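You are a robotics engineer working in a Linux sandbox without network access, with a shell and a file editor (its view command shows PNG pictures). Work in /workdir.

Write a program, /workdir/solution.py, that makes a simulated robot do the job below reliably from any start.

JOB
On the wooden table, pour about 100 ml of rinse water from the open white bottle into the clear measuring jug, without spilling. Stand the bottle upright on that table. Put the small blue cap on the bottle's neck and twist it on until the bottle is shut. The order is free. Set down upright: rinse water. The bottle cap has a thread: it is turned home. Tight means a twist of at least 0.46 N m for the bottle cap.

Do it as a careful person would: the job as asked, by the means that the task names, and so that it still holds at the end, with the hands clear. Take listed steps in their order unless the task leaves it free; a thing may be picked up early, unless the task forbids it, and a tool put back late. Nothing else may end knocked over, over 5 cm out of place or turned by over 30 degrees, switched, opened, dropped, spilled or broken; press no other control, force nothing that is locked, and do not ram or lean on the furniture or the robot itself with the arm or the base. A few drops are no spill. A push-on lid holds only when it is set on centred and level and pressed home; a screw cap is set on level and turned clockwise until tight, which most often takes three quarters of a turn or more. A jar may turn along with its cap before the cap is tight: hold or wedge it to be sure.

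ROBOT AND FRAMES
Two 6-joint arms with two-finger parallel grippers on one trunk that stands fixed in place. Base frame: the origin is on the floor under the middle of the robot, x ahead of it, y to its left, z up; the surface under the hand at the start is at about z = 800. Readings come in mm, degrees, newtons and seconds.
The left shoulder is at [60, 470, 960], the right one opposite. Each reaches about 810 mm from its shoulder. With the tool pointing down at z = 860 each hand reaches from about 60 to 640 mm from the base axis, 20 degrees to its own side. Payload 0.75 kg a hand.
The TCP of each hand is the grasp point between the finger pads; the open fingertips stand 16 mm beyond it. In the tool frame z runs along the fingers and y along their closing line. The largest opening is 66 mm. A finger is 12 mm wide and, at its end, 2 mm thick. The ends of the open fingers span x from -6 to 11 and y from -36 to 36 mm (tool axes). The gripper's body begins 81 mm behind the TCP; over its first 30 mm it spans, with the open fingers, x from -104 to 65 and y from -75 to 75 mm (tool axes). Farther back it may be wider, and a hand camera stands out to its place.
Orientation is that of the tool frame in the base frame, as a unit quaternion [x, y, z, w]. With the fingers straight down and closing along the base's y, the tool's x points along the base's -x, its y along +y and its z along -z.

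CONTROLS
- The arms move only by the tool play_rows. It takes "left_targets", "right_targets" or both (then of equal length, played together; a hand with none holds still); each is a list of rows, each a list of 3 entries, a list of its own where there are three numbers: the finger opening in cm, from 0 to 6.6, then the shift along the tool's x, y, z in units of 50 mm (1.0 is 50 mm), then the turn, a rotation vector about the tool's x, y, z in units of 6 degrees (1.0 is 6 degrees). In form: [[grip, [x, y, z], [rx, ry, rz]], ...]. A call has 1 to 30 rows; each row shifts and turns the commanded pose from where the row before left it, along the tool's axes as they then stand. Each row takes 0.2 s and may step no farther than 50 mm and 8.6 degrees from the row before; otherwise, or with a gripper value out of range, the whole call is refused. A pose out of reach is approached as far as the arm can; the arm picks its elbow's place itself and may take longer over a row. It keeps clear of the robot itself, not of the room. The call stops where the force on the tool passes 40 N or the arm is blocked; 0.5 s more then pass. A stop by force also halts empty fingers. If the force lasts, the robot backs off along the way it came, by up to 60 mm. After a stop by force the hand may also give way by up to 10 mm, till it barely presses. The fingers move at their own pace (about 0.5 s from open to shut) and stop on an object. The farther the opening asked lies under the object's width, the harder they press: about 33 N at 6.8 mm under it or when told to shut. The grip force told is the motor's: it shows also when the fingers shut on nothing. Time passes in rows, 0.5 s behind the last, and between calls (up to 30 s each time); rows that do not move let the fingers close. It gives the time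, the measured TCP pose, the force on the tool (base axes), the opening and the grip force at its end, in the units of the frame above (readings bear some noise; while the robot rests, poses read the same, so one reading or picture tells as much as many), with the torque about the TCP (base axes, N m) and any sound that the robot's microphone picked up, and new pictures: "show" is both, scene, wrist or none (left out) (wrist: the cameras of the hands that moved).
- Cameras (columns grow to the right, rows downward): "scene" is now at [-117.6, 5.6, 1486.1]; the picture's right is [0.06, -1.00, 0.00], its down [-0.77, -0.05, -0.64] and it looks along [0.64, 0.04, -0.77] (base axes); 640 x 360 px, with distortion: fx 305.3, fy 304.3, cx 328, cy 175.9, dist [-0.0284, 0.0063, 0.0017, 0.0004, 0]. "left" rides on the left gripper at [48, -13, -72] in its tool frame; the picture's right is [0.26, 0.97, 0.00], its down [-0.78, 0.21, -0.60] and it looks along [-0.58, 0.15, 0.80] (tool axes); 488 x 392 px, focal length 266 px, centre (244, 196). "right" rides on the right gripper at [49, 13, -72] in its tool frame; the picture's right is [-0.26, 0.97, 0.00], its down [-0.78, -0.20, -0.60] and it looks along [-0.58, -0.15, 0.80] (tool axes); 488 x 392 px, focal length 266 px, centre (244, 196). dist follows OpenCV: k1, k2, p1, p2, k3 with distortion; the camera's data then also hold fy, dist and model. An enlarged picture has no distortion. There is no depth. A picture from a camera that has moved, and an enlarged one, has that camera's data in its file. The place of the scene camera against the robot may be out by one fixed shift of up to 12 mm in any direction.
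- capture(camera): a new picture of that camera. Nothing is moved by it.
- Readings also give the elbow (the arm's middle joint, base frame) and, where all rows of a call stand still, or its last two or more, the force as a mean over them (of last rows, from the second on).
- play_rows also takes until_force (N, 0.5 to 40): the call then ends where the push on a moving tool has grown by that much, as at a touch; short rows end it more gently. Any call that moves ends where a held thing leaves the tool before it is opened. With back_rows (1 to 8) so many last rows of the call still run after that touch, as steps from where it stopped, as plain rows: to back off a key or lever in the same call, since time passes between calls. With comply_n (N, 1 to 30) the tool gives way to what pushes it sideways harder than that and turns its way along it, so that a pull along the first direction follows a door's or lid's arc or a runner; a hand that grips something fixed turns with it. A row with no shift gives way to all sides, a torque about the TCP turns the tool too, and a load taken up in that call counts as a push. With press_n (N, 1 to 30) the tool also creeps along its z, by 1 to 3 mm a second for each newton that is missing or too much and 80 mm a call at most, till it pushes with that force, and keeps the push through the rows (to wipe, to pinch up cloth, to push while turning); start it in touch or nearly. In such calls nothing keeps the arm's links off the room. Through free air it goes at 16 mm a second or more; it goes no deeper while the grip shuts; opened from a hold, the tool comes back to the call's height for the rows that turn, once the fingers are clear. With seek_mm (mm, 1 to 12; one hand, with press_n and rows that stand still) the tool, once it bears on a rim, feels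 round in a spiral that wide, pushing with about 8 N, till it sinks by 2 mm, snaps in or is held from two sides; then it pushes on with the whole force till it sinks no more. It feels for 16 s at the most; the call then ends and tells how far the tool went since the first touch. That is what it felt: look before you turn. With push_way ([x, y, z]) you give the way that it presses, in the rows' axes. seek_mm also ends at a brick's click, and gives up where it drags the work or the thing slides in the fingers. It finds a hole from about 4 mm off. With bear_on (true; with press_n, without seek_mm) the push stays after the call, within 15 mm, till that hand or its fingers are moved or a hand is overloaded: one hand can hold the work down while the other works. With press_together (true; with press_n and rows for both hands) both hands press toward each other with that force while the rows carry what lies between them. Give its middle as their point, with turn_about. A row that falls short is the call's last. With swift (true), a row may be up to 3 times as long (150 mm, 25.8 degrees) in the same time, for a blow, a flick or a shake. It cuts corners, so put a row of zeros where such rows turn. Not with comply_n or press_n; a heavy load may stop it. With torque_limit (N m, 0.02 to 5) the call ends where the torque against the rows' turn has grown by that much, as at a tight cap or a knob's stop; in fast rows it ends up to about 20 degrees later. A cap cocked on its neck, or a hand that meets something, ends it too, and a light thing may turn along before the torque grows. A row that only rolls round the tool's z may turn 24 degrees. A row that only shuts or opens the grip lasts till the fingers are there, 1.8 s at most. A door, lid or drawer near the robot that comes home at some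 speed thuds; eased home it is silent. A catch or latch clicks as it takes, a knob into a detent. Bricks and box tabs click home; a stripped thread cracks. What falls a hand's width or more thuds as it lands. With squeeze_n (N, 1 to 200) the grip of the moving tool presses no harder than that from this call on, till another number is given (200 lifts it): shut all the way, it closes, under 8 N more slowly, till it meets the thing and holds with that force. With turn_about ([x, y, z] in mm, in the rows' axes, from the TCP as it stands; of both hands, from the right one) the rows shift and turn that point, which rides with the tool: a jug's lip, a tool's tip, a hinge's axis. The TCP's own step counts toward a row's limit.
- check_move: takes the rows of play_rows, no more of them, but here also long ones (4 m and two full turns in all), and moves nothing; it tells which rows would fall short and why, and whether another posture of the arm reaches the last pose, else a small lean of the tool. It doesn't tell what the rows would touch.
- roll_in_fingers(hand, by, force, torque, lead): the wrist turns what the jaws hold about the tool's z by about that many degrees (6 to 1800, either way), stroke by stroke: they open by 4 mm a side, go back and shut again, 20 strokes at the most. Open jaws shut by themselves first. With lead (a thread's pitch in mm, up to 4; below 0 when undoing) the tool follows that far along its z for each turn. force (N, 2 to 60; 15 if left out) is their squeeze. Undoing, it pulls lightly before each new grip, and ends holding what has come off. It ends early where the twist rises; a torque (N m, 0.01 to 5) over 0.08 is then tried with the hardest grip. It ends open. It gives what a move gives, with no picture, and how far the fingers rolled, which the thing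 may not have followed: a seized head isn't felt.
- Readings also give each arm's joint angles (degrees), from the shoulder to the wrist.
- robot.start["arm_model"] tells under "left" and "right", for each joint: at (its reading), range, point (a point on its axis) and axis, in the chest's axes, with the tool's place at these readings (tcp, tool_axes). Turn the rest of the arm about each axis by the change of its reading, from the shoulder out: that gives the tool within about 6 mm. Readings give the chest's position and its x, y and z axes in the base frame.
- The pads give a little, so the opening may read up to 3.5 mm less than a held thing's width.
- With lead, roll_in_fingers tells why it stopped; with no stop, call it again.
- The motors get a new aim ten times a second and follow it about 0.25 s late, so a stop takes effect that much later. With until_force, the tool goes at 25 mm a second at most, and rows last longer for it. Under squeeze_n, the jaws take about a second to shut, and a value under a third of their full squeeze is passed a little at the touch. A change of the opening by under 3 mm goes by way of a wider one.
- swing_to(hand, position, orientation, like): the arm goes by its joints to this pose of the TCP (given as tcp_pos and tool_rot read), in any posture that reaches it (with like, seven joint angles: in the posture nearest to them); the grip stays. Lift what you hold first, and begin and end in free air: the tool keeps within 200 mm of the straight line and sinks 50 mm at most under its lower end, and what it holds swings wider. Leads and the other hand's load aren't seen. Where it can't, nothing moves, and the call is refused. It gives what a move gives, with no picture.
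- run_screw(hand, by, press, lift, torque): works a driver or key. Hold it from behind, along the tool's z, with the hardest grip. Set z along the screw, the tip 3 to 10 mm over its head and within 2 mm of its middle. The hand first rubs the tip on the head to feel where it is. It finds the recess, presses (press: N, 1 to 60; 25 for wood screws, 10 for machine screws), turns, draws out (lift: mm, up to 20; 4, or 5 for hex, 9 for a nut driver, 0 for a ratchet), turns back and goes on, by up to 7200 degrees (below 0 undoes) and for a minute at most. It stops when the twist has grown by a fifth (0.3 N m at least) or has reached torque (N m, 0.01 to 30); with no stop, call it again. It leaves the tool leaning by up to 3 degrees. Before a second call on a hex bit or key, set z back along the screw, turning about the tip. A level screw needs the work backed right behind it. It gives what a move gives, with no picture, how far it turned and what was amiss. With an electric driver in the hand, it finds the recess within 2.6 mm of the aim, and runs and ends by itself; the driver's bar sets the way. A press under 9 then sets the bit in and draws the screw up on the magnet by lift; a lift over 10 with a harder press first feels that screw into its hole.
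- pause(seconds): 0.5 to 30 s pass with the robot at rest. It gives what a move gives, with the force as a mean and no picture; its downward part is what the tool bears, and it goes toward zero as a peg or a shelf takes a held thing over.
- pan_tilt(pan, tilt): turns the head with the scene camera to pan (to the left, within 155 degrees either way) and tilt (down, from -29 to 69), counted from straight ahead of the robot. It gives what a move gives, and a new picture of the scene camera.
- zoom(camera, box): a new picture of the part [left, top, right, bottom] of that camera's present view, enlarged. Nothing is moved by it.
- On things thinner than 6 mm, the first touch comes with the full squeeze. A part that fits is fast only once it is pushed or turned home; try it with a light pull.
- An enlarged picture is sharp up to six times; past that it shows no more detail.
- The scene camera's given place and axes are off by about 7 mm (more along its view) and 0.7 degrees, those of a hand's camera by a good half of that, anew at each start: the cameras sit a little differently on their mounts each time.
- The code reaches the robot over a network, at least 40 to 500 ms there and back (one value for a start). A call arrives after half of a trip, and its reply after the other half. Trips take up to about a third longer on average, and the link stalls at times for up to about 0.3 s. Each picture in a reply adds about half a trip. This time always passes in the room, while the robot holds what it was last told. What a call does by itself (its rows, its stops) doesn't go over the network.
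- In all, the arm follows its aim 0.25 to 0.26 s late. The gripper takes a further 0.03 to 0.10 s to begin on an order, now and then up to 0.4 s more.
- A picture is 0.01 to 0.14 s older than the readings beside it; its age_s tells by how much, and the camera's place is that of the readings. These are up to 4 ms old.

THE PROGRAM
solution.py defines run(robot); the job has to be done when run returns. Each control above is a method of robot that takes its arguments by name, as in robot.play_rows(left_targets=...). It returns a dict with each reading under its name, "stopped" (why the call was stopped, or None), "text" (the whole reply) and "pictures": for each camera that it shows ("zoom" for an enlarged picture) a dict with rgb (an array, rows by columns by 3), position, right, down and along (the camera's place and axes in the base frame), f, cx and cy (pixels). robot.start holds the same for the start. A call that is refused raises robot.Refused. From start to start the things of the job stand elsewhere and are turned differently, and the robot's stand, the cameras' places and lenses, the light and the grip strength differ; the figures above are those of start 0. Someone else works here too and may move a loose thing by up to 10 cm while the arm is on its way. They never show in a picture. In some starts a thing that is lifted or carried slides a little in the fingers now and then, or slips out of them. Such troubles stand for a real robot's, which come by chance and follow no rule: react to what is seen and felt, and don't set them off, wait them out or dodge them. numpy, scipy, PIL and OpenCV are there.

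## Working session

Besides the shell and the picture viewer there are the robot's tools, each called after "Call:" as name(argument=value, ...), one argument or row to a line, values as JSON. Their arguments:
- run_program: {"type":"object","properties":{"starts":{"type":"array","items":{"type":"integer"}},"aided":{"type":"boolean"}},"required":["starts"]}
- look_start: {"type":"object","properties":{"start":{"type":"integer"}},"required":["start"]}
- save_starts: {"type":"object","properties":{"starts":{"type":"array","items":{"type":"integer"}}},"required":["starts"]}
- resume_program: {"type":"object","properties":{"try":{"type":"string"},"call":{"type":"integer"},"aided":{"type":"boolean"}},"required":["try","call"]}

Start 0 reads:
clock: 0.0
left_tcp_pos: [260.7, 129.1, 1151.8]
left_tool_rot: [0.001, 1.0, 0.003, -0.003]
left_contact_force: [-0.3, 0.1, 0.0]
left_ft_torque: [0.04, 0.01, 0.03]
left_opening: 65.8
left_grasp_force: 0.0
left_joint angles: [59.5, 11.5, 0.0, 57.0, 0.1, 112.0, 59.4]
left_elbow: [120.9, 366.2, 1240.9]
right_tcp_pos: [263.9, -119.6, 1151.6]
right_tool_rot: [-0.001, 1.0, -0.004, -0.004]
right_contact_force: [0.7, 0.8, 0.7]
right_ft_torque: [-0.05, 0.03, 0.0]
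right_opening: 66.1
right_grasp_force: 0.1
right_joint angles: [59.7, 14.0, 0.0, 53.5, 0.3, 113.1, 59.6]
right_elbow: [125.9, -357.3, 1237.9]
chest position: [-0.1, -0.0, 959.9]
chest axes: [[1.0, 0.0, 0.0], [0.0, 1.0, 0.0], [0.0, 0.0, 1.0]]
head pan, tilt: [3.6, 50.4]
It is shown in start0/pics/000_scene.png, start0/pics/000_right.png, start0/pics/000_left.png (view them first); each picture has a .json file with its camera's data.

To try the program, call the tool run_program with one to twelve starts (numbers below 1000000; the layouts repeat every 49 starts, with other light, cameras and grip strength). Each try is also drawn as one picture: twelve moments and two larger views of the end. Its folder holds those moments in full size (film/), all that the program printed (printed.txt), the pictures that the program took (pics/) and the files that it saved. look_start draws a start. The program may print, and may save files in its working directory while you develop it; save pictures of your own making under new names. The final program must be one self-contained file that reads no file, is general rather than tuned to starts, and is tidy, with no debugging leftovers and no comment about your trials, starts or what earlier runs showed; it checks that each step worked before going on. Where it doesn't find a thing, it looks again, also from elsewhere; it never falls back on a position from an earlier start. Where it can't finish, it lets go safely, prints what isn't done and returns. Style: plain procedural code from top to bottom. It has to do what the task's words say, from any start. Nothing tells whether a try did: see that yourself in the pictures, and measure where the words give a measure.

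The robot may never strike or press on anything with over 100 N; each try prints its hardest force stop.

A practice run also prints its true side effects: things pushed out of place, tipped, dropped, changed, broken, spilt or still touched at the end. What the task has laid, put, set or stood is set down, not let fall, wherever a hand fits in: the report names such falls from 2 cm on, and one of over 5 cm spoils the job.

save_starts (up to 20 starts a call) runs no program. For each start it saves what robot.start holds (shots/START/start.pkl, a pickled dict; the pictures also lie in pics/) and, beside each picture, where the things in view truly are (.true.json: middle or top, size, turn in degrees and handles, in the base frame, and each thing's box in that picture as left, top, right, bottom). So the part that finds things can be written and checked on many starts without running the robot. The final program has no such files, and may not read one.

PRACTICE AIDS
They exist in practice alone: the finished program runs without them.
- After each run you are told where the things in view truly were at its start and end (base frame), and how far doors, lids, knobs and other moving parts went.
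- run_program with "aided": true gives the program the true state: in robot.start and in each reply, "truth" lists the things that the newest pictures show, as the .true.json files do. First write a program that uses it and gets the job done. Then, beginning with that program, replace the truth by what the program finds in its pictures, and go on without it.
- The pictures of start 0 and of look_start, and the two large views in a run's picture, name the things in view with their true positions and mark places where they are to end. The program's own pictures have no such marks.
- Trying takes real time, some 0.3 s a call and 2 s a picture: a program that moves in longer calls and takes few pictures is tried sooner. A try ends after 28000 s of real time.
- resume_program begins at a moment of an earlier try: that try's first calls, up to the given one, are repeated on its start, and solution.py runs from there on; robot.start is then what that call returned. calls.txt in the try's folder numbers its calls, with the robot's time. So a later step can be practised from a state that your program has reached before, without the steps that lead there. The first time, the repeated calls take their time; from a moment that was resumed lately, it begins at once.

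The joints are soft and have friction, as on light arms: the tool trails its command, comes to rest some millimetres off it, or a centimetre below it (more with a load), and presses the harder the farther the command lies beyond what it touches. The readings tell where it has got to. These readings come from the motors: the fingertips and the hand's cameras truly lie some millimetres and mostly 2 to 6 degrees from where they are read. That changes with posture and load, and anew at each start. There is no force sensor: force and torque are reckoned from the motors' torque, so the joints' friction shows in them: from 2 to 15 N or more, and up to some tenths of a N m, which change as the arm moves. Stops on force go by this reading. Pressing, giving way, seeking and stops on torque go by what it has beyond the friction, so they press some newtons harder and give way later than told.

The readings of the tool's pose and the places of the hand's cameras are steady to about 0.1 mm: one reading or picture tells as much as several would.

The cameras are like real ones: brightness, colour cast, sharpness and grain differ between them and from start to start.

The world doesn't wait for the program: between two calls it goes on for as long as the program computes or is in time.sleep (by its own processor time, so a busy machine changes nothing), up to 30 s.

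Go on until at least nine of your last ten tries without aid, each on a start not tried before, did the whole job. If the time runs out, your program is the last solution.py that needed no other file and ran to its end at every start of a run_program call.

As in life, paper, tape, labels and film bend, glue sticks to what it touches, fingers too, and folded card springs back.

```bash
cd /workdir; ls -laR . | head -50; cat start0/pics/*.json; nproc; free -g; python3 -c "import cv2, scipy, numpy; print(cv2.__version__, scipy.__version__, numpy.__version__)"; python3 --version; pip list 2>/dev/null
```

```text
.:
total 16
drwxr-xr-x  4 agent agent 4096 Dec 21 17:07 .
drwxr-xr-x 22 root  root  4096 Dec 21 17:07 ..
drwxr-xr-x  2 agent agent 4096 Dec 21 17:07 pics
drwxr-xr-x  3 agent agent 4096 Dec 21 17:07 start0

./pics:
total 8
drwxr-xr-x 2 agent agent 4096 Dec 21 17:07 .
drwxr-xr-x 4 agent agent 4096 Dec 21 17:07 ..

./start0:
total 12
drwxr-xr-x 3 agent agent 4096 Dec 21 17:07 .
drwxr-xr-x 4 agent agent 4096 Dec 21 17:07 ..
drwxr-xr-x 2 agent agent 4096 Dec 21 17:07 pics

./start0/pics:
total 796
drwxr-xr-x 2 agent agent   4096 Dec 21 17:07 .
drwxr-xr-x 3 agent agent   4096 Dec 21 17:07 ..
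-rw-r--r-- 1 agent agent    193 Jan  1  1970 000_left.json
-rw-r--r-- 1 agent agent 233002 Jan  1  1970 000_left.png
-rw-r--r-- 1 agent agent    198 Jan  1  1970 000_right.json
-rw-r--r-- 1 agent agent 251636 Jan  1  1970 000_right.png
-rw-r--r-- 1 agent agent    271 Jan  1  1970 000_scene.json
-rw-r--r-- 1 agent agent 304813 Jan  1  1970 000_scene.png
{"position": [211.9, 115.4, 1224.6], "right": [-0.2551, 0.9669, 0.0094], "down": [0.78, 0.2001, 0.593], "along": [0.5714, 0.1585, -0.8052], "f": 265.8, "cx": 244.0, "cy": 196.0, "age_s": 0.024}{"position": [215.8, -105.4, 1224.9], "right": [0.2533, 0.9673, -0.009], "down": [0.7822, -0.1993, 0.5902], "along": [0.5692, -0.1566, -0.8072], "f": 265.8, "cx": 244.0, "cy": 196.0, "age_s": 0.034}{"position": [-117.6, 5.6, 1486.1], "right": [0.063, -0.998, 0.0], "down": [-0.7686, -0.0485, -0.6379], "along": [0.6367, 0.0402, -0.7701], "f": 305.3, "cx": 328.0, "cy": 175.9, "fy": 304.3, "dist": [-0.0284, 0.0063, 0.0017, 0.0004, 0], "model": "radial", "age_s": 0.045}2
               total        used        free      shared  buff/cache   available
Mem:               3           0           3           0           0           3
Swap:              0           0           0
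4.12.0 1.16.1 2.3.5
Python 3.13.15
```

View /workdir/start0/pics/000_scene.png

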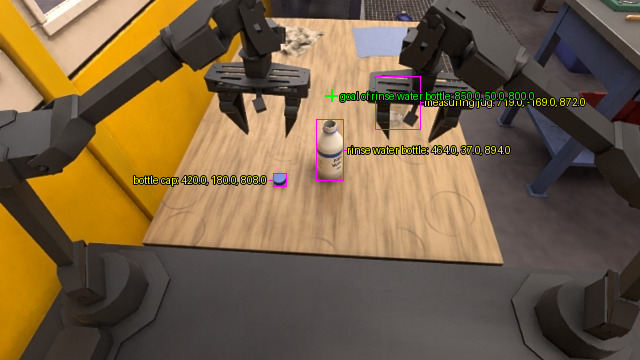

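View /workdir/start0/pics/000_right.png

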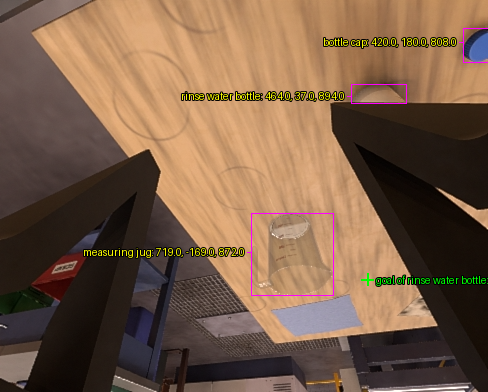

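View /workdir/start0/pics/000_left.png

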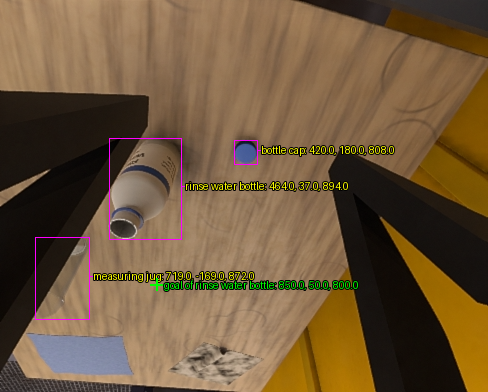

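Call:
save_starts(
  starts=[0,1,2,3,4,5,6,7,8,9,10,11,12,13,14,15,16,17,18,19],
)

```text
shots/0: start.pkl, pics/000_scene.true.json, pics/000_right.true.json, pics/000_left.true.json
shots/1: start.pkl, pics/000_scene.true.json, pics/000_right.true.json, pics/000_left.true.json
shots/2: start.pkl, pics/000_scene.true.json, pics/000_right.true.json, pics/000_left.true.json
shots/3: start.pkl, pics/000_scene.true.json, pics/000_right.true.json, pics/000_left.true.json
shots/4: start.pkl, pics/000_scene.true.json, pics/000_right.true.json, pics/000_left.true.json
shots/5: start.pkl, pics/000_scene.true.json, pics/000_right.true.json, pics/000_left.true.json
shots/6: start.pkl, pics/000_scene.true.json, pics/000_right.true.json, pics/000_left.true.json
shots/7: start.pkl, pics/000_scene.true.json, pics/000_right.true.json, pics/000_left.true.json
shots/8: start.pkl, pics/000_scene.true.json, pics/000_right.true.json, pics/000_left.true.json
shots/9: start.pkl, pics/000_scene.true.json, pics/000_right.true.json, pics/000_left.true.json
shots/10: start.pkl, pics/000_scene.true.json, pics/000_right.true.json, pics/000_left.true.json
shots/11: start.pkl, pics/000_scene.true.json, pics/000_right.true.json, pics/000_left.true.json
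shots/12: start.pkl, pics/000_scene.true.json, pics/000_right.true.json, pics/000_left.true.json
shots/13: start.pkl, pics/000_scene.true.json, pics/000_right.true.json, pics/000_left.true.json
shots/14: start.pkl, pics/000_scene.true.json, pics/000_right.true.json, pics/000_left.true.json
shots/15: start.pkl, pics/000_scene.true.json, pics/000_right.true.json, pics/000_left.true.json
shots/16: start.pkl, pics/000_scene.true.json, pics/000_right.true.json, pics/000_left.true.json
shots/17: start.pkl, pics/000_scene.true.json, pics/000_right.true.json, pics/000_left.true.json
shots/18: start.pkl, pics/000_scene.true.json, pics/000_right.true.json, pics/000_left.true.json
shots/19: start.pkl, pics/000_scene.true.json, pics/000_right.true.json, pics/000_left.true.json
```

```bash
cd /workdir; ls shots/0 shots/0/pics; cat shots/0/pics/000_scene.true.json; echo; python3 -c "
import pickle,pprint
d=pickle.load(open('shots/0/start.pkl','rb'))
for k,v in d.items():
    if k=='pictures':
        for c,p in v.items(): print(c,{a:(b if a!='rgb' else b.shape) for a,b in p.items()})
    else: print(k, ':', v)
"
```

```text
shots/0:
pics
start.pkl

shots/0/pics:
000_left.json
000_left.png
000_left.true.json
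000_right.json
000_right.png
000_right.true.json
000_scene.json
000_scene.png
000_scene.true.json
{"time_s": 0.0, "things": [{"name": "rinse water bottle", "centre": [464.0, 37.0, 894.0], "size": [72.0, 72.0, 188.0], "yaw": -25.0, "tilt": 0, "foot_top_z": [800.0, 988.0], "box": [316, 119, 343, 180]}, {"name": "measuring jug", "centre": [719.0, -169.0, 872.0], "size": [173.0, 120.0, 145.0], "yaw": -81.0, "tilt": 0, "foot_top_z": [800.0, 945.0], "handles": [[731.0, -249.0, 880.0]], "box": [375, 76, 420, 129]}, {"name": "ring stand", "top": [850.0, 50.0, 800.0], "size": [840.0, 1240.0], "yaw": -90.0}, {"name": "bottle cap", "centre": [420.0, 180.0, 808.0], "size": [38.0, 38.0, 16.0], "yaw": -90.0, "tilt": 0, "foot_top_z": [800.0, 816.0], "box": [273, 173, 286, 186]}]}
stopped : None
text : clock: 0.0
left_tcp_pos: [260.7, 129.1, 1151.8]
left_tool_rot: [0.001, 1.0, 0.003, -0.003]
left_contact_force: [-0.3, 0.1, 0.0]
left_ft_torque: [0.04, 0.01, 0.03]
left_opening: 65.8
left_grasp_force: 0.0
left_joint angles: [59.5, 11.5, 0.0, 57.0, 0.1, 112.0, 59.4]
left_elbow: [120.9, 366.2, 1240.9]
right_tcp_pos: [263.9, -119.6, 1151.6]
right_tool_rot: [-0.001, 1.0, -0.004, -0.004]
right_contact_force: [0.7, 0.8, 0.7]
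right_ft_torque: [-0.05, 0.03, 0.0]
right_opening: 66.1
right_grasp_force: 0.1
right_joint angles: [59.7, 14.0, 0.0, 53.5, 0.3, 113.1, 59.6]
right_elbow: [125.9, -357.3, 1237.9]
chest position: [-0.1, -0.0, 959.9]
chest axes: [[1.0, 0.0, 0.0], [0.0, 1.0, 0.0], [0.0, 0.0, 1.0]]
head pan, tilt: [3.6, 50.4]
clock : 0.0
left_tcp_pos : [260.7, 129.1, 1151.8]
left_tool_rot : [0.001, 1.0, 0.003, -0.003]
left_contact_force : [-0.3, 0.1, 0.0]
left_ft_torque : [0.04, 0.01, 0.03]
left_opening : 65.8
left_grasp_force : 0.0
left_joint angles : [59.5, 11.5, 0.0, 57.0, 0.1, 112.0, 59.4]
left_elbow : [120.9, 366.2, 1240.9]
right_tcp_pos : [263.9, -119.6, 1151.6]
right_tool_rot : [-0.001, 1.0, -0.004, -0.004]
right_contact_force : [0.7, 0.8, 0.7]
right_ft_torque : [-0.05, 0.03, 0.0]
right_opening : 66.1
right_grasp_force : 0.1
right_joint angles : [59.7, 14.0, 0.0, 53.5, 0.3, 113.1, 59.6]
right_elbow : [125.9, -357.3, 1237.9]
chest position : [-0.1, -0.0, 959.9]
chest axes : [[1.0, 0.0, 0.0], [0.0, 1.0, 0.0], [0.0, 0.0, 1.0]]
head pan, tilt : [3.6, 50.4]
scene {'position': array([-117.6,    5.6, 1486.1]), 'right': array([ 0.063, -0.998,  0.   ]), 'down': array([-0.7686, -0.0485, -0.6379]), 'along': array([ 0.6367,  0.0402, -0.7701]), 'f': 305.3, 'cx': 328.0, 'cy': 175.9, 'fy': 304.3, 'dist': array([-0.0284,  0.0063,  0.0017,  0.0004,  0.    ]), 'model': 'radial', 'age_s': 0.045, 'rgb': (360, 640, 3)}
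right {'position': array([ 215.8, -105.4, 1224.9]), 'right': array([ 0.2533,  0.9673, -0.009 ]), 'down': array([ 0.7822, -0.1993,  0.5902]), 'along': array([ 0.5692, -0.1566, -0.8072]), 'f': 265.8, 'cx': 244.0, 'cy': 196.0, 'age_s': 0.034, 'rgb': (392, 488, 3)}
left {'position': array([ 211.9,  115.4, 1224.6]), 'right': array([-0.2551,  0.9669,  0.0094]), 'down': array([0.78  , 0.2001, 0.593 ]), 'along': array([ 0.5714,  0.1585, -0.8052]), 'f': 265.8, 'cx': 244.0, 'cy': 196.0, 'age_s': 0.024, 'rgb': (392, 488, 3)}
arm_model : {'left': {'at': [59.5, 11.51, 0.0, 57.03, 0.1, 112.03, 59.43], 'range': [[-175.0, 175.0], [-104.0, 70.0], [0.0, 0.0], [2.0, 178.0], [-175.0, 175.0], [-105.0, 126.0], [-175.0, 175.0]], 'point': [[60.0, 470.0, -48.0], [60.0, 470.0, 0.0], [60.0, 470.0, 0.0], [120.0, 368.1, 282.1], [214.5, 207.7, 355.2], [261.7, 127.5, 391.8], [261.0, 128.4, 287.1]], 'axis': [[0.0, 0.0, -1.0], [0.8617, 0.5075, 0.0], [0.0, 0.0, 0.0], [0.8617, 0.5075, 0.0], [-0.4723, 0.8019, -0.3658], [0.862, 0.5069, -0.0017], [0.0065, -0.0077, 0.9999]], 'slides': [False, False, False, False, False, False, False], 'tcp': [260.5, 129.1, 192.1], 'tool_axes': [[-1.0, 0.0011, 0.0057], [0.0011, 1.0, 0.0077], [-0.0057, 0.0077, -1.0]]}, 'right': {'at': [59.68, 14.01, 0.0, 53.51, 0.28, 113.09, 59.59], 'range': [[-175.0, 175.0], [-104.0, 70.0], [0.0, 0.0], [2.0, 178.0], [-175.0, 175.0], [-105.0, 126.0], [-175.0, 175.0]], 'point': [[60.0, -470.0, -48.1], [60.0, -470.0, 0.0], [60.0, -470.0, 0.0], [125.8, -357.5, 276.7], [219.1, -197.9, 353.2], [265.8, -118.2, 391.4], [264.8, -118.9, 286.7]], 'axis': [[0.0, 0.0, 1.0], [-0.8632, 0.5049, 0.0], [0.0, 0.0, 0.0], [-0.8632, 0.5049, 0.0], [0.4665, 0.7976, 0.3825], [-0.8641, 0.5033, 0.0045], [-0.0092, -0.0068, -0.9999]], 'slides': [False, False, False, False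, False, False, False], 'tcp': [264.0, -119.6, 191.7], 'tool_axes': [[-1.0, -0.0026, 0.0084], [-0.0026, 1.0, -0.0068], [-0.0084, -0.0068, -0.9999]]}}
```

```bash
cd /workdir; python3 -c "
import json,glob
for s in range(20):
    T={}
    for c in ['scene','left','right']:
        d=json.load(open(f'shots/{s}/pics/000_{c}.true.json'))
        for t in (d if isinstance(d,list) else d.get('things',d)):
            T[t['name']]={k:v for k,v in t.items() if k not in('name','box')}
    print(s)
    for k,v in T.items(): print('   ',k,v)
"
```

```text
0
    rinse water bottle {'centre': [464.0, 37.0, 894.0], 'size': [72.0, 72.0, 188.0], 'yaw': -25.0, 'tilt': 0, 'foot_top_z': [800.0, 988.0]}
    measuring jug {'centre': [719.0, -169.0, 872.0], 'size': [173.0, 120.0, 145.0], 'yaw': -81.0, 'tilt': 0, 'foot_top_z': [800.0, 945.0], 'handles': [[731.0, -249.0, 880.0]]}
    ring stand {'top': [850.0, 50.0, 800.0], 'size': [840.0, 1240.0], 'yaw': -90.0}
    bottle cap {'centre': [420.0, 180.0, 808.0], 'size': [38.0, 38.0, 16.0], 'yaw': -90.0, 'tilt': 0, 'foot_top_z': [800.0, 816.0]}
1
    rinse water bottle {'centre': [568.0, 61.0, 894.0], 'size': [72.0, 72.0, 188.0], 'yaw': 11.0, 'tilt': 0, 'foot_top_z': [800.0, 988.0]}
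    measuring jug {'centre': [705.0, -197.0, 872.0], 'size': [173.0, 120.0, 145.0], 'yaw': 45.0, 'tilt': 0, 'foot_top_z': [800.0, 945.0], 'handles': [[762.0, -140.0, 880.0]]}
    ring stand {'top': [900.0, 50.0, 800.0], 'size': [840.0, 1240.0], 'yaw': -90.0}
    bottle cap {'centre': [470.0, 180.0, 808.0], 'size': [38.0, 38.0, 16.0], 'yaw': -90.0, 'tilt': 0, 'foot_top_z': [800.0, 816.0]}
2
    rinse water bottle {'centre': [347.0, 49.0, 894.0], 'size': [72.0, 72.0, 188.0], 'yaw': 135.0, 'tilt': 0, 'foot_top_z': [800.0, 988.0]}
    measuring jug {'centre': [423.0, -134.0, 872.0], 'size': [173.0, 120.0, 145.0], 'yaw': 52.0, 'tilt': 0, 'foot_top_z': [800.0, 945.0], 'handles': [[472.0, -70.0, 880.0]]}
    ring stand {'top': [950.0, 150.0, 800.0], 'size': [840.0, 1240.0], 'yaw': -90.0}
3
    rinse water bottle {'centre': [418.0, -10.0, 894.0], 'size': [72.0, 72.0, 188.0], 'yaw': 25.0, 'tilt': 0, 'foot_top_z': [800.0, 988.0]}
    measuring jug {'centre': [433.0, -254.0, 872.0], 'size': [173.0, 120.0, 145.0], 'yaw': 154.0, 'tilt': 0, 'foot_top_z': [800.0, 945.0], 'handles': [[361.0, -218.0, 880.0]]}
    ring stand {'top': [900.0, 50.0, 800.0], 'size': [840.0, 1240.0], 'yaw': -90.0}
    bottle cap {'centre': [470.0, 180.0, 808.0], 'size': [38.0, 38.0, 16.0], 'yaw': -90.0, 'tilt': 0, 'foot_top_z': [800.0, 816.0]}
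4
    rinse water bottle {'centre': [457.0, -31.0, 894.0], 'size': [72.0, 72.0, 188.0], 'yaw': -143.0, 'tilt': 0, 'foot_top_z': [800.0, 988.0]}
    measuring jug {'centre': [626.0, -122.0, 872.0], 'size': [173.0, 120.0, 145.0], 'yaw': -66.0, 'tilt': 0, 'foot_top_z': [800.0, 945.0], 'handles': [[659.0, -196.0, 880.0]]}
    ring stand {'top': [850.0, 50.0, 800.0], 'size': [840.0, 1240.0], 'yaw': -90.0}
    bottle cap {'centre': [420.0, 180.0, 808.0], 'size': [38.0, 38.0, 16.0], 'yaw': -90.0, 'tilt': 0, 'foot_top_z': [800.0, 816.0]}
5
    rinse water bottle {'centre': [285.0, 194.0, 894.0], 'size': [72.0, 72.0, 188.0], 'yaw': -157.0, 'tilt': 0, 'foot_top_z': [800.0, 988.0]}
    measuring jug {'centre': [344.0, -47.0, 872.0], 'size': [173.0, 120.0, 145.0], 'yaw': 59.0, 'tilt': 0, 'foot_top_z': [800.0, 945.0], 'handles': [[385.0, 22.0, 880.0]]}
    ring stand {'top': [900.0, 100.0, 800.0], 'size': [840.0, 1240.0], 'yaw': -90.0}
    bottle cap {'centre': [470.0, 230.0, 808.0], 'size': [38.0, 38.0, 16.0], 'yaw': -90.0, 'tilt': 0, 'foot_top_z': [800.0, 816.0]}
6
    rinse water bottle {'centre': [614.0, -35.0, 894.0], 'size': [72.0, 72.0, 188.0], 'yaw': 1.0, 'tilt': 0, 'foot_top_z': [800.0, 988.0]}
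    measuring jug {'centre': [531.0, -245.0, 872.0], 'size': [173.0, 120.0, 145.0], 'yaw': -158.0, 'tilt': 0, 'foot_top_z': [800.0, 945.0], 'handles': [[457.0, -275.0, 880.0]]}
    ring stand {'top': [950.0, 50.0, 800.0], 'size': [840.0, 1240.0], 'yaw': -90.0}
    bottle cap {'centre': [520.0, 180.0, 808.0], 'size': [38.0, 38.0, 16.0], 'yaw': -90.0, 'tilt': 0, 'foot_top_z': [800.0, 816.0]}
7
    rinse water bottle {'centre': [581.0, 84.0, 894.0], 'size': [72.0, 72.0, 188.0], 'yaw': -117.0, 'tilt': 0, 'foot_top_z': [800.0, 988.0]}
    measuring jug {'centre': [610.0, -126.0, 872.0], 'size': [173.0, 120.0, 145.0], 'yaw': -81.0, 'tilt': 0, 'foot_top_z': [800.0, 945.0], 'handles': [[623.0, -206.0, 880.0]]}
    ring stand {'top': [1000.0, 100.0, 800.0], 'size': [840.0, 1240.0], 'yaw': -90.0}
8
    rinse water bottle {'centre': [481.0, -25.0, 894.0], 'size': [72.0, 72.0, 188.0], 'yaw': -162.0, 'tilt': 0, 'foot_top_z': [800.0, 988.0]}
    measuring jug {'centre': [511.0, -248.0, 872.0], 'size': [173.0, 120.0, 145.0], 'yaw': -121.0, 'tilt': 0, 'foot_top_z': [800.0, 945.0], 'handles': [[470.0, -316.0, 880.0]]}
    ring stand {'top': [950.0, 50.0, 800.0], 'size': [840.0, 1240.0], 'yaw': -90.0}
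    bottle cap {'centre': [520.0, 180.0, 808.0], 'size': [38.0, 38.0, 16.0], 'yaw': -90.0, 'tilt': 0, 'foot_top_z': [800.0, 816.0]}
9
    rinse water bottle {'centre': [454.0, 57.0, 894.0], 'size': [72.0, 72.0, 188.0], 'yaw': -112.0, 'tilt': 0, 'foot_top_z': [800.0, 988.0]}
    measuring jug {'centre': [452.0, -138.0, 872.0], 'size': [173.0, 120.0, 145.0], 'yaw': -15.0, 'tilt': 0, 'foot_top_z': [800.0, 945.0], 'handles': [[530.0, -159.0, 880.0]]}
    ring stand {'top': [900.0, 50.0, 800.0], 'size': [840.0, 1240.0], 'yaw': -90.0}
    bottle cap {'centre': [470.0, 180.0, 808.0], 'size': [38.0, 38.0, 16.0], 'yaw': -90.0, 'tilt': 0, 'foot_top_z': [800.0, 816.0]}
10
    rinse water bottle {'centre': [489.0, -91.0, 894.0], 'size': [72.0, 72.0, 188.0], 'yaw': 55.0, 'tilt': 0, 'foot_top_z': [800.0, 988.0]}
    measuring jug {'centre': [504.0, -303.0, 872.0], 'size': [173.0, 120.0, 145.0], 'yaw': -88.0, 'tilt': 0, 'foot_top_z': [800.0, 945.0], 'handles': [[507.0, -383.0, 880.0]]}
    ring stand {'top': [900.0, 50.0, 800.0], 'size': [840.0, 1240.0], 'yaw': -90.0}
11
    rinse water bottle {'centre': [544.0, 67.0, 894.0], 'size': [72.0, 72.0, 188.0], 'yaw': -163.0, 'tilt': 0, 'foot_top_z': [800.0, 988.0]}
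    measuring jug {'centre': [621.0, -202.0, 872.0], 'size': [173.0, 120.0, 145.0], 'yaw': -16.0, 'tilt': 0, 'foot_top_z': [800.0, 945.0], 'handles': [[698.0, -225.0, 880.0]]}
    ring stand {'top': [950.0, 50.0, 800.0], 'size': [840.0, 1240.0], 'yaw': -90.0}
12
    rinse water bottle {'centre': [626.0, -32.0, 894.0], 'size': [72.0, 72.0, 188.0], 'yaw': 175.0, 'tilt': 0, 'foot_top_z': [800.0, 988.0]}
    measuring jug {'centre': [498.0, -166.0, 872.0], 'size': [173.0, 120.0, 145.0], 'yaw': -87.0, 'tilt': 0, 'foot_top_z': [800.0, 945.0], 'handles': [[501.0, -246.0, 880.0]]}
    ring stand {'top': [850.0, 50.0, 800.0], 'size': [840.0, 1240.0], 'yaw': -90.0}
    bottle cap {'centre': [420.0, 180.0, 808.0], 'size': [38.0, 38.0, 16.0], 'yaw': -90.0, 'tilt': 0, 'foot_top_z': [800.0, 816.0]}
13
    rinse water bottle {'centre': [482.0, -24.0, 894.0], 'size': [72.0, 72.0, 188.0], 'yaw': 76.0, 'tilt': 0, 'foot_top_z': [800.0, 988.0]}
    measuring jug {'centre': [428.0, -195.0, 872.0], 'size': [173.0, 120.0, 145.0], 'yaw': 154.0, 'tilt': 0, 'foot_top_z': [800.0, 945.0], 'handles': [[355.0, -160.0, 880.0]]}
    ring stand {'top': [900.0, 100.0, 800.0], 'size': [840.0, 1240.0], 'yaw': -90.0}
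    bottle cap {'centre': [470.0, 230.0, 808.0], 'size': [38.0, 38.0, 16.0], 'yaw': -90.0, 'tilt': 0, 'foot_top_z': [800.0, 816.0]}
14
    rinse water bottle {'centre': [536.0, 79.0, 894.0], 'size': [72.0, 72.0, 188.0], 'yaw': -85.0, 'tilt': 0, 'foot_top_z': [800.0, 988.0]}
    measuring jug {'centre': [670.0, -219.0, 872.0], 'size': [173.0, 120.0, 145.0], 'yaw': -153.0, 'tilt': 0, 'foot_top_z': [800.0, 945.0], 'handles': [[598.0, -255.0, 880.0]]}
    ring stand {'top': [850.0, 50.0, 800.0], 'size': [840.0, 1240.0], 'yaw': -90.0}
    bottle cap {'centre': [420.0, 180.0, 808.0], 'size': [38.0, 38.0, 16.0], 'yaw': -90.0, 'tilt': 0, 'foot_top_z': [800.0, 816.0]}
15
    rinse water bottle {'centre': [453.0, 149.0, 894.0], 'size': [72.0, 72.0, 188.0], 'yaw': -51.0, 'tilt': 0, 'foot_top_z': [800.0, 988.0]}
    measuring jug {'centre': [384.0, -107.0, 872.0], 'size': [173.0, 120.0, 145.0], 'yaw': 149.0, 'tilt': 0, 'foot_top_z': [800.0, 945.0], 'handles': [[315.0, -65.0, 880.0]]}
    ring stand {'top': [850.0, 150.0, 800.0], 'size': [840.0, 1240.0], 'yaw': -90.0}
    bottle cap {'centre': [420.0, 280.0, 808.0], 'size': [38.0, 38.0, 16.0], 'yaw': -90.0, 'tilt': 0, 'foot_top_z': [800.0, 816.0]}
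16
    rinse water bottle {'centre': [461.0, 34.0, 894.0], 'size': [72.0, 72.0, 188.0], 'yaw': -180.0, 'tilt': 0, 'foot_top_z': [800.0, 988.0]}
    measuring jug {'centre': [608.0, -298.0, 872.0], 'size': [173.0, 120.0, 145.0], 'yaw': -116.0, 'tilt': 0, 'foot_top_z': [800.0, 945.0], 'handles': [[573.0, -371.0, 880.0]]}
    ring stand {'top': [900.0, 50.0, 800.0], 'size': [840.0, 1240.0], 'yaw': -90.0}
    bottle cap {'centre': [470.0, 180.0, 808.0], 'size': [38.0, 38.0, 16.0], 'yaw': -90.0, 'tilt': 0, 'foot_top_z': [800.0, 816.0]}
17
    rinse water bottle {'centre': [333.0, 88.0, 894.0], 'size': [72.0, 72.0, 188.0], 'yaw': -170.0, 'tilt': 0, 'foot_top_z': [800.0, 988.0]}
    measuring jug {'centre': [411.0, -171.0, 872.0], 'size': [173.0, 120.0, 145.0], 'yaw': 73.0, 'tilt': 0, 'foot_top_z': [800.0, 945.0], 'handles': [[435.0, -94.0, 880.0]]}
    ring stand {'top': [950.0, 100.0, 800.0], 'size': [840.0, 1240.0], 'yaw': -90.0}
    bottle cap {'centre': [520.0, 230.0, 808.0], 'size': [38.0, 38.0, 16.0], 'yaw': -90.0, 'tilt': 0, 'foot_top_z': [800.0, 816.0]}
18
    rinse water bottle {'centre': [562.0, 71.0, 894.0], 'size': [72.0, 72.0, 188.0], 'yaw': -119.0, 'tilt': 0, 'foot_top_z': [800.0, 988.0]}
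    measuring jug {'centre': [568.0, -130.0, 872.0], 'size': [173.0, 120.0, 145.0], 'yaw': 107.0, 'tilt': 0, 'foot_top_z': [800.0, 945.0], 'handles': [[544.0, -53.0, 880.0]]}
    ring stand {'top': [1000.0, 50.0, 800.0], 'size': [840.0, 1240.0], 'yaw': -90.0}
19
    rinse water bottle {'centre': [341.0, 59.0, 894.0], 'size': [72.0, 72.0, 188.0], 'yaw': 61.0, 'tilt': 0, 'foot_top_z': [800.0, 988.0]}
    measuring jug {'centre': [405.0, -296.0, 872.0], 'size': [173.0, 120.0, 145.0], 'yaw': -110.0, 'tilt': 0, 'foot_top_z': [800.0, 945.0], 'handles': [[378.0, -371.0, 880.0]]}
    ring stand {'top': [950.0, 50.0, 800.0], 'size': [840.0, 1240.0], 'yaw': -90.0}
    bottle cap {'centre': [520.0, 180.0, 808.0], 'size': [38.0, 38.0, 16.0], 'yaw': -90.0, 'tilt': 0, 'foot_top_z': [800.0, 816.0]}
```

Call:
save_starts(
  starts=[20,21,22,23,24,25,26,27,28,29,30,31,32,33,34,35,36,37,38,39],
)

```text
shots/20: start.pkl, pics/000_scene.true.json, pics/000_right.true.json, pics/000_left.true.json
shots/21: start.pkl, pics/000_scene.true.json, pics/000_right.true.json, pics/000_left.true.json
shots/22: start.pkl, pics/000_scene.true.json, pics/000_right.true.json, pics/000_left.true.json
shots/23: start.pkl, pics/000_scene.true.json, pics/000_right.true.json, pics/000_left.true.json
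shots/24: start.pkl, pics/000_scene.true.json, pics/000_right.true.json, pics/000_left.true.json
shots/25: start.pkl, pics/000_scene.true.json, pics/000_right.true.json, pics/000_left.true.json
shots/26: start.pkl, pics/000_scene.true.json, pics/000_right.true.json, pics/000_left.true.json
shots/27: start.pkl, pics/000_scene.true.json, pics/000_right.true.json, pics/000_left.true.json
shots/28: start.pkl, pics/000_scene.true.json, pics/000_right.true.json, pics/000_left.true.json
shots/29: start.pkl, pics/000_scene.true.json, pics/000_right.true.json, pics/000_left.true.json
shots/30: start.pkl, pics/000_scene.true.json, pics/000_right.true.json, pics/000_left.true.json
shots/31: start.pkl, pics/000_scene.true.json, pics/000_right.true.json, pics/000_left.true.json
shots/32: start.pkl, pics/000_scene.true.json, pics/000_right.true.json, pics/000_left.true.json
shots/33: start.pkl, pics/000_scene.true.json, pics/000_right.true.json, pics/000_left.true.json
shots/34: start.pkl, pics/000_scene.true.json, pics/000_right.true.json, pics/000_left.true.json
shots/35: start.pkl, pics/000_scene.true.json, pics/000_right.true.json, pics/000_left.true.json
shots/36: start.pkl, pics/000_scene.true.json, pics/000_right.true.json, pics/000_left.true.json
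shots/37: start.pkl, pics/000_scene.true.json, pics/000_right.true.json, pics/000_left.true.json
shots/38: start.pkl, pics/000_scene.true.json, pics/000_right.true.json, pics/000_left.true.json
shots/39: start.pkl, pics/000_scene.true.json, pics/000_right.true.json, pics/000_left.true.json
```

Call:
save_starts(
  starts=[40,41,42,43,44,45,46,47,48,49,50,51,52,53,54,55,56,57,58,59],
)

```text
shots/40: start.pkl, pics/000_scene.true.json, pics/000_right.true.json, pics/000_left.true.json
shots/41: start.pkl, pics/000_scene.true.json, pics/000_right.true.json, pics/000_left.true.json
shots/42: start.pkl, pics/000_scene.true.json, pics/000_right.true.json, pics/000_left.true.json
shots/43: start.pkl, pics/000_scene.true.json, pics/000_right.true.json, pics/000_left.true.json
shots/44: start.pkl, pics/000_scene.true.json, pics/000_right.true.json, pics/000_left.true.json
shots/45: start.pkl, pics/000_scene.true.json, pics/000_right.true.json, pics/000_left.true.json
shots/46: start.pkl, pics/000_scene.true.json, pics/000_right.true.json, pics/000_left.true.json
shots/47: start.pkl, pics/000_scene.true.json, pics/000_right.true.json, pics/000_left.true.json
shots/48: start.pkl, pics/000_scene.true.json, pics/000_right.true.json, pics/000_left.true.json
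shots/49: start.pkl, pics/000_scene.true.json, pics/000_right.true.json, pics/000_left.true.json
shots/50: start.pkl, pics/000_scene.true.json, pics/000_right.true.json, pics/000_left.true.json
shots/51: start.pkl, pics/000_scene.true.json, pics/000_right.true.json, pics/000_left.true.json
shots/52: start.pkl, pics/000_scene.true.json, pics/000_right.true.json, pics/000_left.true.json
shots/53: start.pkl, pics/000_scene.true.json, pics/000_right.true.json, pics/000_left.true.json
shots/54: start.pkl, pics/000_scene.true.json, pics/000_right.true.json, pics/000_left.true.json
shots/55: start.pkl, pics/000_scene.true.json, pics/000_right.true.json, pics/000_left.true.json
shots/56: start.pkl, pics/000_scene.true.json, pics/000_right.true.json, pics/000_left.true.json
shots/57: start.pkl, pics/000_scene.true.json, pics/000_right.true.json, pics/000_left.true.json
shots/58: start.pkl, pics/000_scene.true.json, pics/000_right.true.json, pics/000_left.true.json
shots/59: start.pkl, pics/000_scene.true.json, pics/000_right.true.json, pics/000_left.true.json
```

```bash
cd /workdir; mkdir -p dev; cat > dev/lay.py <<'E'
import json,glob,pickle
import numpy as np
def truth(s):
    T={}
    for c in ['scene','left','right']:
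        d=json.load(open(f'/workdir/shots/{s}/pics/000_{c}.true.json'))
        for t in d['things']:
            T[t['name']]=t
    return T
if __name__=='__main__':
  for s in range(60):
    T=truth(s); d=pickle.load(open(f'/workdir/shots/{s}/start.pkl','rb'))
    b=T.get('rinse water bottle',{}); j=T.get('measuring jug',{}); c=T.get('bottle cap',{}); t=T.get('ring stand',{})
    print(s,'B',b.get('centre'),b.get('size'),'J',j.get('centre'),j.get('yaw'),j.get('size'),'C',c.get('centre'),'T',t.get('top'),d['head pan, tilt'],[k for k in T if k not in('rinse water bottle','measuring jug','bottle cap','ring stand')])
E
python3 dev/lay.py
python3 -c "
from PIL import Image
for k in range(2):
    W=Image.new('RGB',(640*3,360*4))
    for i in range(12):
        W.paste(Image.open(f'shots/{k*12+i}/pics/000_scene.png'),((i%3)*640,(i//3)*360))
    W.save(f'dev/m{k}.png')
"
```

```text
0 B [464.0, 37.0, 894.0] [72.0, 72.0, 188.0] J [719.0, -169.0, 872.0] -81.0 [173.0, 120.0, 145.0] C [420.0, 180.0, 808.0] T [850.0, 50.0, 800.0] [3.6, 50.4] []
1 B [568.0, 61.0, 894.0] [72.0, 72.0, 188.0] J [705.0, -197.0, 872.0] 45.0 [173.0, 120.0, 145.0] C [470.0, 180.0, 808.0] T [900.0, 50.0, 800.0] [0.9, 48.4] []
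2 B [347.0, 49.0, 894.0] [72.0, 72.0, 188.0] J [423.0, -134.0, 872.0] 52.0 [173.0, 120.0, 145.0] C None T [950.0, 150.0, 800.0] [11.4, 56.0] []
3 B [418.0, -10.0, 894.0] [72.0, 72.0, 188.0] J [433.0, -254.0, 872.0] 154.0 [173.0, 120.0, 145.0] C [470.0, 180.0, 808.0] T [900.0, 50.0, 800.0] [3.4, 42.9] []
4 B [457.0, -31.0, 894.0] [72.0, 72.0, 188.0] J [626.0, -122.0, 872.0] -66.0 [173.0, 120.0, 145.0] C [420.0, 180.0, 808.0] T [850.0, 50.0, 800.0] [3.1, 43.9] []
5 B [285.0, 194.0, 894.0] [72.0, 72.0, 188.0] J [344.0, -47.0, 872.0] 59.0 [173.0, 120.0, 145.0] C [470.0, 230.0, 808.0] T [900.0, 100.0, 800.0] [11.1, 56.5] []
6 B [614.0, -35.0, 894.0] [72.0, 72.0, 188.0] J [531.0, -245.0, 872.0] -158.0 [173.0, 120.0, 145.0] C [520.0, 180.0, 808.0] T [950.0, 50.0, 800.0] [3.5, 43.4] []
7 B [581.0, 84.0, 894.0] [72.0, 72.0, 188.0] J [610.0, -126.0, 872.0] -81.0 [173.0, 120.0, 145.0] C None T [1000.0, 100.0, 800.0] [11.9, 48.2] []
8 B [481.0, -25.0, 894.0] [72.0, 72.0, 188.0] J [511.0, -248.0, 872.0] -121.0 [173.0, 120.0, 145.0] C [520.0, 180.0, 808.0] T [950.0, 50.0, 800.0] [-7.1, 39.5] []
9 B [454.0, 57.0, 894.0] [72.0, 72.0, 188.0] J [452.0, -138.0, 872.0] -15.0 [173.0, 120.0, 145.0] C [470.0, 180.0, 808.0] T [900.0, 50.0, 800.0] [7.6, 41.2] []
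10 B [489.0, -91.0, 894.0] [72.0, 72.0, 188.0] J [504.0, -303.0, 872.0] -88.0 [173.0, 120.0, 145.0] C None T [900.0, 50.0, 800.0] [-2.3, 46.5] []
11 B [544.0, 67.0, 894.0] [72.0, 72.0, 188.0] J [621.0, -202.0, 872.0] -16.0 [173.0, 120.0, 145.0] C None T [950.0, 50.0, 800.0] [11.0, 43.1] []
12 B [626.0, -32.0, 894.0] [72.0, 72.0, 188.0] J [498.0, -166.0, 872.0] -87.0 [173.0, 120.0, 145.0] C [420.0, 180.0, 808.0] T [850.0, 50.0, 800.0] [10.1, 49.7] []
13 B [482.0, -24.0, 894.0] [72.0, 72.0, 188.0] J [428.0, -195.0, 872.0] 154.0 [173.0, 120.0, 145.0] C [470.0, 230.0, 808.0] T [900.0, 100.0, 800.0] [18.7, 50.2] []
14 B [536.0, 79.0, 894.0] [72.0, 72.0, 188.0] J [670.0, -219.0, 872.0] -153.0 [173.0, 120.0, 145.0] C [420.0, 180.0, 808.0] T [850.0, 50.0, 800.0] [6.3, 43.5] []
15 B [453.0, 149.0, 894.0] [72.0, 72.0, 188.0] J [384.0, -107.0, 872.0] 149.0 [173.0, 120.0, 145.0] C [420.0, 280.0, 808.0] T [850.0, 150.0, 800.0] [25.2, 52.5] []
16 B [461.0, 34.0, 894.0] [72.0, 72.0, 188.0] J [608.0, -298.0, 872.0] -116.0 [173.0, 120.0, 145.0] C [470.0, 180.0, 808.0] T [900.0, 50.0, 800.0] [-3.9, 45.1] []
17 B [333.0, 88.0, 894.0] [72.0, 72.0, 188.0] J [411.0, -171.0, 872.0] 73.0 [173.0, 120.0, 145.0] C [520.0, 230.0, 808.0] T [950.0, 100.0, 800.0] [-6.9, 45.5] []
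18 B [562.0, 71.0, 894.0] [72.0, 72.0, 188.0] J [568.0, -130.0, 872.0] 107.0 [173.0, 120.0, 145.0] C None T [1000.0, 50.0, 800.0] [8.6, 36.9] []
19 B [341.0, 59.0, 894.0] [72.0, 72.0, 188.0] J [405.0, -296.0, 872.0] -110.0 [173.0, 120.0, 145.0] C [520.0, 180.0, 808.0] T [950.0, 50.0, 800.0] [3.7, 43.0] []
20 B [517.0, 59.0, 894.0] [72.0, 72.0, 188.0] J [500.0, -133.0, 872.0] -111.0 [173.0, 120.0, 145.0] C None T [1000.0, 50.0, 800.0] [7.4, 56.5] []
21 B [584.0, 75.0, 894.0] [72.0, 72.0, 188.0] J [473.0, -119.0, 872.0] 121.0 [173.0, 120.0, 145.0] C [420.0, 180.0, 808.0] T [850.0, 50.0, 800.0] [13.0, 54.0] []
22 B [458.0, 121.0, 894.0] [72.0, 72.0, 188.0] J [585.0, -40.0, 872.0] -9.0 [173.0, 120.0, 145.0] C [570.0, 230.0, 808.0] T [1000.0, 100.0, 800.0] [16.5, 54.6] []
23 B [577.0, 103.0, 894.0] [72.0, 72.0, 188.0] J [570.0, -80.0, 872.0] -39.0 [173.0, 120.0, 145.0] C [470.0, 180.0, 808.0] T [900.0, 50.0, 800.0] [12.7, 50.9] []
24 B [672.0, 144.0, 894.0] [72.0, 72.0, 188.0] J [545.0, -217.0, 872.0] -120.0 [173.0, 120.0, 145.0] C [470.0, 180.0, 808.0] T [900.0, 50.0, 800.0] [-0.8, 45.0] []
25 B [627.0, 181.0, 894.0] [72.0, 72.0, 188.0] J [474.0, -52.0, 872.0] -40.0 [173.0, 120.0, 145.0] C [520.0, 230.0, 808.0] T [950.0, 100.0, 800.0] [13.5, 46.1] []
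26 B [365.0, 137.0, 894.0] [72.0, 72.0, 188.0] J [424.0, -151.0, 872.0] -24.0 [173.0, 120.0, 145.0] C [470.0, 180.0, 808.0] T [900.0, 50.0, 800.0] [15.8, 51.3] []
27 B [439.0, -127.0, 894.0] [72.0, 72.0, 188.0] J [613.0, -230.0, 872.0] 123.0 [173.0, 120.0, 145.0] C None T [900.0, 100.0, 800.0] [9.2, 51.2] []
28 B [634.0, 172.0, 894.0] [72.0, 72.0, 188.0] J [722.0, -221.0, 872.0] -164.0 [173.0, 120.0, 145.0] C [470.0, 180.0, 808.0] T [900.0, 50.0, 800.0] [3.0, 44.0] []
29 B [466.0, -21.0, 894.0] [72.0, 72.0, 188.0] J [512.0, -192.0, 872.0] -62.0 [173.0, 120.0, 145.0] C None T [1000.0, 50.0, 800.0] [13.2, 57.0] []
30 B [581.0, 148.0, 894.0] [72.0, 72.0, 188.0] J [685.0, -135.0, 872.0] -124.0 [173.0, 120.0, 145.0] C [570.0, 230.0, 808.0] T [1000.0, 100.0, 800.0] [13.8, 39.1] []
31 B [529.0, -26.0, 894.0] [72.0, 72.0, 188.0] J [690.0, -261.0, 872.0] 25.0 [173.0, 120.0, 145.0] C [520.0, 230.0, 808.0] T [950.0, 100.0, 800.0] [5.5, 50.1] []
32 B [604.0, 103.0, 894.0] [72.0, 72.0, 188.0] J [588.0, -143.0, 872.0] -59.0 [173.0, 120.0, 145.0] C [420.0, 280.0, 808.0] T [850.0, 150.0, 800.0] [18.5, 51.2] []
33 B [477.0, -165.0, 894.0] [72.0, 72.0, 188.0] J [651.0, -232.0, 872.0] -76.0 [173.0, 120.0, 145.0] C [520.0, 180.0, 808.0] T [950.0, 50.0, 800.0] [-9.0, 50.6] []
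34 B [639.0, 313.0, 894.0] [72.0, 72.0, 188.0] J [698.0, 129.0, 872.0] -53.0 [173.0, 120.0, 145.0] C [420.0, 380.0, 808.0] T [850.0, 250.0, 800.0] [35.0, 45.5] []
35 B [612.0, -24.0, 894.0] [72.0, 72.0, 188.0] J [452.0, -266.0, 872.0] 14.0 [173.0, 120.0, 145.0] C None T [900.0, 50.0, 800.0] [-4.8, 44.8] []
36 B [562.0, 52.0, 894.0] [72.0, 72.0, 188.0] J [689.0, -139.0, 872.0] 142.0 [173.0, 120.0, 145.0] C [420.0, 280.0, 808.0] T [850.0, 150.0, 800.0] [21.9, 50.7] []
37 B [543.0, 112.0, 894.0] [72.0, 72.0, 188.0] J [563.0, -188.0, 872.0] 11.0 [173.0, 120.0, 145.0] C [420.0, 180.0, 808.0] T [850.0, 50.0, 800.0] [-3.7, 51.9] []
38 B [370.0, -50.0, 894.0] [72.0, 72.0, 188.0] J [474.0, -260.0, 872.0] 159.0 [173.0, 120.0, 145.0] C None T [950.0, 50.0, 800.0] [-7.9, 52.5] []
39 B [413.0, -25.0, 894.0] [72.0, 72.0, 188.0] J [444.0, -278.0, 872.0] -155.0 [173.0, 120.0, 145.0] C None T [900.0, 50.0, 800.0] [6.1, 45.2] []
40 B [373.0, 29.0, 894.0] [72.0, 72.0, 188.0] J [340.0, -205.0, 872.0] -78.0 [173.0, 120.0, 145.0] C [470.0, 230.0, 808.0] T [900.0, 100.0, 800.0] [9.5, 59.9] []
41 B [660.0, 74.0, 894.0] [72.0, 72.0, 188.0] J [422.0, -148.0, 872.0] -137.0 [173.0, 120.0, 145.0] C [520.0, 230.0, 808.0] T [950.0, 100.0, 800.0] [19.1, 54.0] []
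42 B [646.0, 172.0, 894.0] [72.0, 72.0, 188.0] J [586.0, -246.0, 872.0] -64.0 [173.0, 120.0, 145.0] C [520.0, 180.0, 808.0] T [950.0, 50.0, 800.0] [-10.1, 51.0] []
43 B [418.0, 82.0, 894.0] [72.0, 72.0, 188.0] J [425.0, -93.0, 872.0] 140.0 [173.0, 120.0, 145.0] C None T [950.0, 150.0, 800.0] [6.4, 51.7] []
44 B [270.0, 174.0, 894.0] [72.0, 72.0, 188.0] J [399.0, -179.0, 872.0] -88.0 [173.0, 120.0, 145.0] C [420.0, 180.0, 808.0] T [850.0, 50.0, 800.0] [-6.3, 51.2] []
45 B [656.0, 124.0, 894.0] [72.0, 72.0, 188.0] J [534.0, -212.0, 872.0] -6.0 [173.0, 120.0, 145.0] C [520.0, 180.0, 808.0] T [950.0, 50.0, 800.0] [6.4, 41.5] []
46 B [617.0, 166.0, 894.0] [72.0, 72.0, 188.0] J [433.0, -148.0, 872.0] -22.0 [173.0, 120.0, 145.0] C [420.0, 280.0, 808.0] T [850.0, 150.0, 800.0] [10.8, 43.5] []
47 B [541.0, -72.0, 894.0] [72.0, 72.0, 188.0] J [332.0, -161.0, 872.0] 159.0 [173.0, 120.0, 145.0] C [420.0, 180.0, 808.0] T [850.0, 50.0, 800.0] [12.5, 51.2] []
48 B [584.0, 28.0, 894.0] [72.0, 72.0, 188.0] J [582.0, -121.0, 872.0] 178.0 [173.0, 120.0, 145.0] C None T [1000.0, 50.0, 800.0] [-8.5, 52.3] []
49 B [464.0, 37.0, 894.0] [72.0, 72.0, 188.0] J [719.0, -169.0, 872.0] -81.0 [173.0, 120.0, 145.0] C [420.0, 180.0, 808.0] T [850.0, 50.0, 800.0] [8.6, 50.0] []
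50 B [568.0, 61.0, 894.0] [72.0, 72.0, 188.0] J [705.0, -197.0, 872.0] 45.0 [173.0, 120.0, 145.0] C [470.0, 180.0, 808.0] T [900.0, 50.0, 800.0] [-5.2, 35.7] []
51 B [347.0, 49.0, 894.0] [72.0, 72.0, 188.0] J [423.0, -133.0, 872.0] 52.0 [173.0, 120.0, 145.0] C None T [950.0, 150.0, 800.0] [9.6, 51.5] []
52 B [418.0, -10.0, 894.0] [72.0, 72.0, 188.0] J [433.0, -254.0, 872.0] 154.0 [173.0, 120.0, 145.0] C [470.0, 180.0, 808.0] T [900.0, 50.0, 800.0] [-2.6, 40.9] []
53 B [457.0, -31.0, 894.0] [72.0, 72.0, 188.0] J [626.0, -122.0, 872.0] -66.0 [173.0, 120.0, 145.0] C [420.0, 180.0, 808.0] T [850.0, 50.0, 800.0] [-2.6, 37.2] []
54 B [285.0, 194.0, 894.0] [72.0, 72.0, 188.0] J [344.0, -47.0, 872.0] 59.0 [173.0, 120.0, 145.0] C [470.0, 230.0, 808.0] T [900.0, 100.0, 800.0] [-1.3, 57.5] []
55 B [614.0, -35.0, 894.0] [72.0, 72.0, 188.0] J [531.0, -244.0, 872.0] -158.0 [173.0, 120.0, 145.0] C [520.0, 180.0, 808.0] T [950.0, 50.0, 800.0] [13.9, 47.4] []
56 B [581.0, 84.0, 894.0] [72.0, 72.0, 188.0] J [610.0, -126.0, 872.0] -81.0 [173.0, 120.0, 145.0] C [570.0, 230.0, 808.0] T [1000.0, 100.0, 800.0] [-7.9, 44.4] []
57 B [481.0, -25.0, 894.0] [72.0, 72.0, 188.0] J [511.0, -248.0, 872.0] -121.0 [173.0, 120.0, 145.0] C None T [950.0, 50.0, 800.0] [7.7, 40.7] []
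58 B [454.0, 57.0, 894.0] [72.0, 72.0, 188.0] J [452.0, -138.0, 872.0] -15.0 [173.0, 120.0, 145.0] C [470.0, 180.0, 808.0] T [900.0, 50.0, 800.0] [5.1, 45.7] []
59 B [489.0, -91.0, 894.0] [72.0, 72.0, 188.0] J [504.0, -303.0, 872.0] -88.0 [173.0, 120.0, 145.0] C [470.0, 180.0, 808.0] T [900.0, 50.0, 800.0] [1.4, 57.2] []
```

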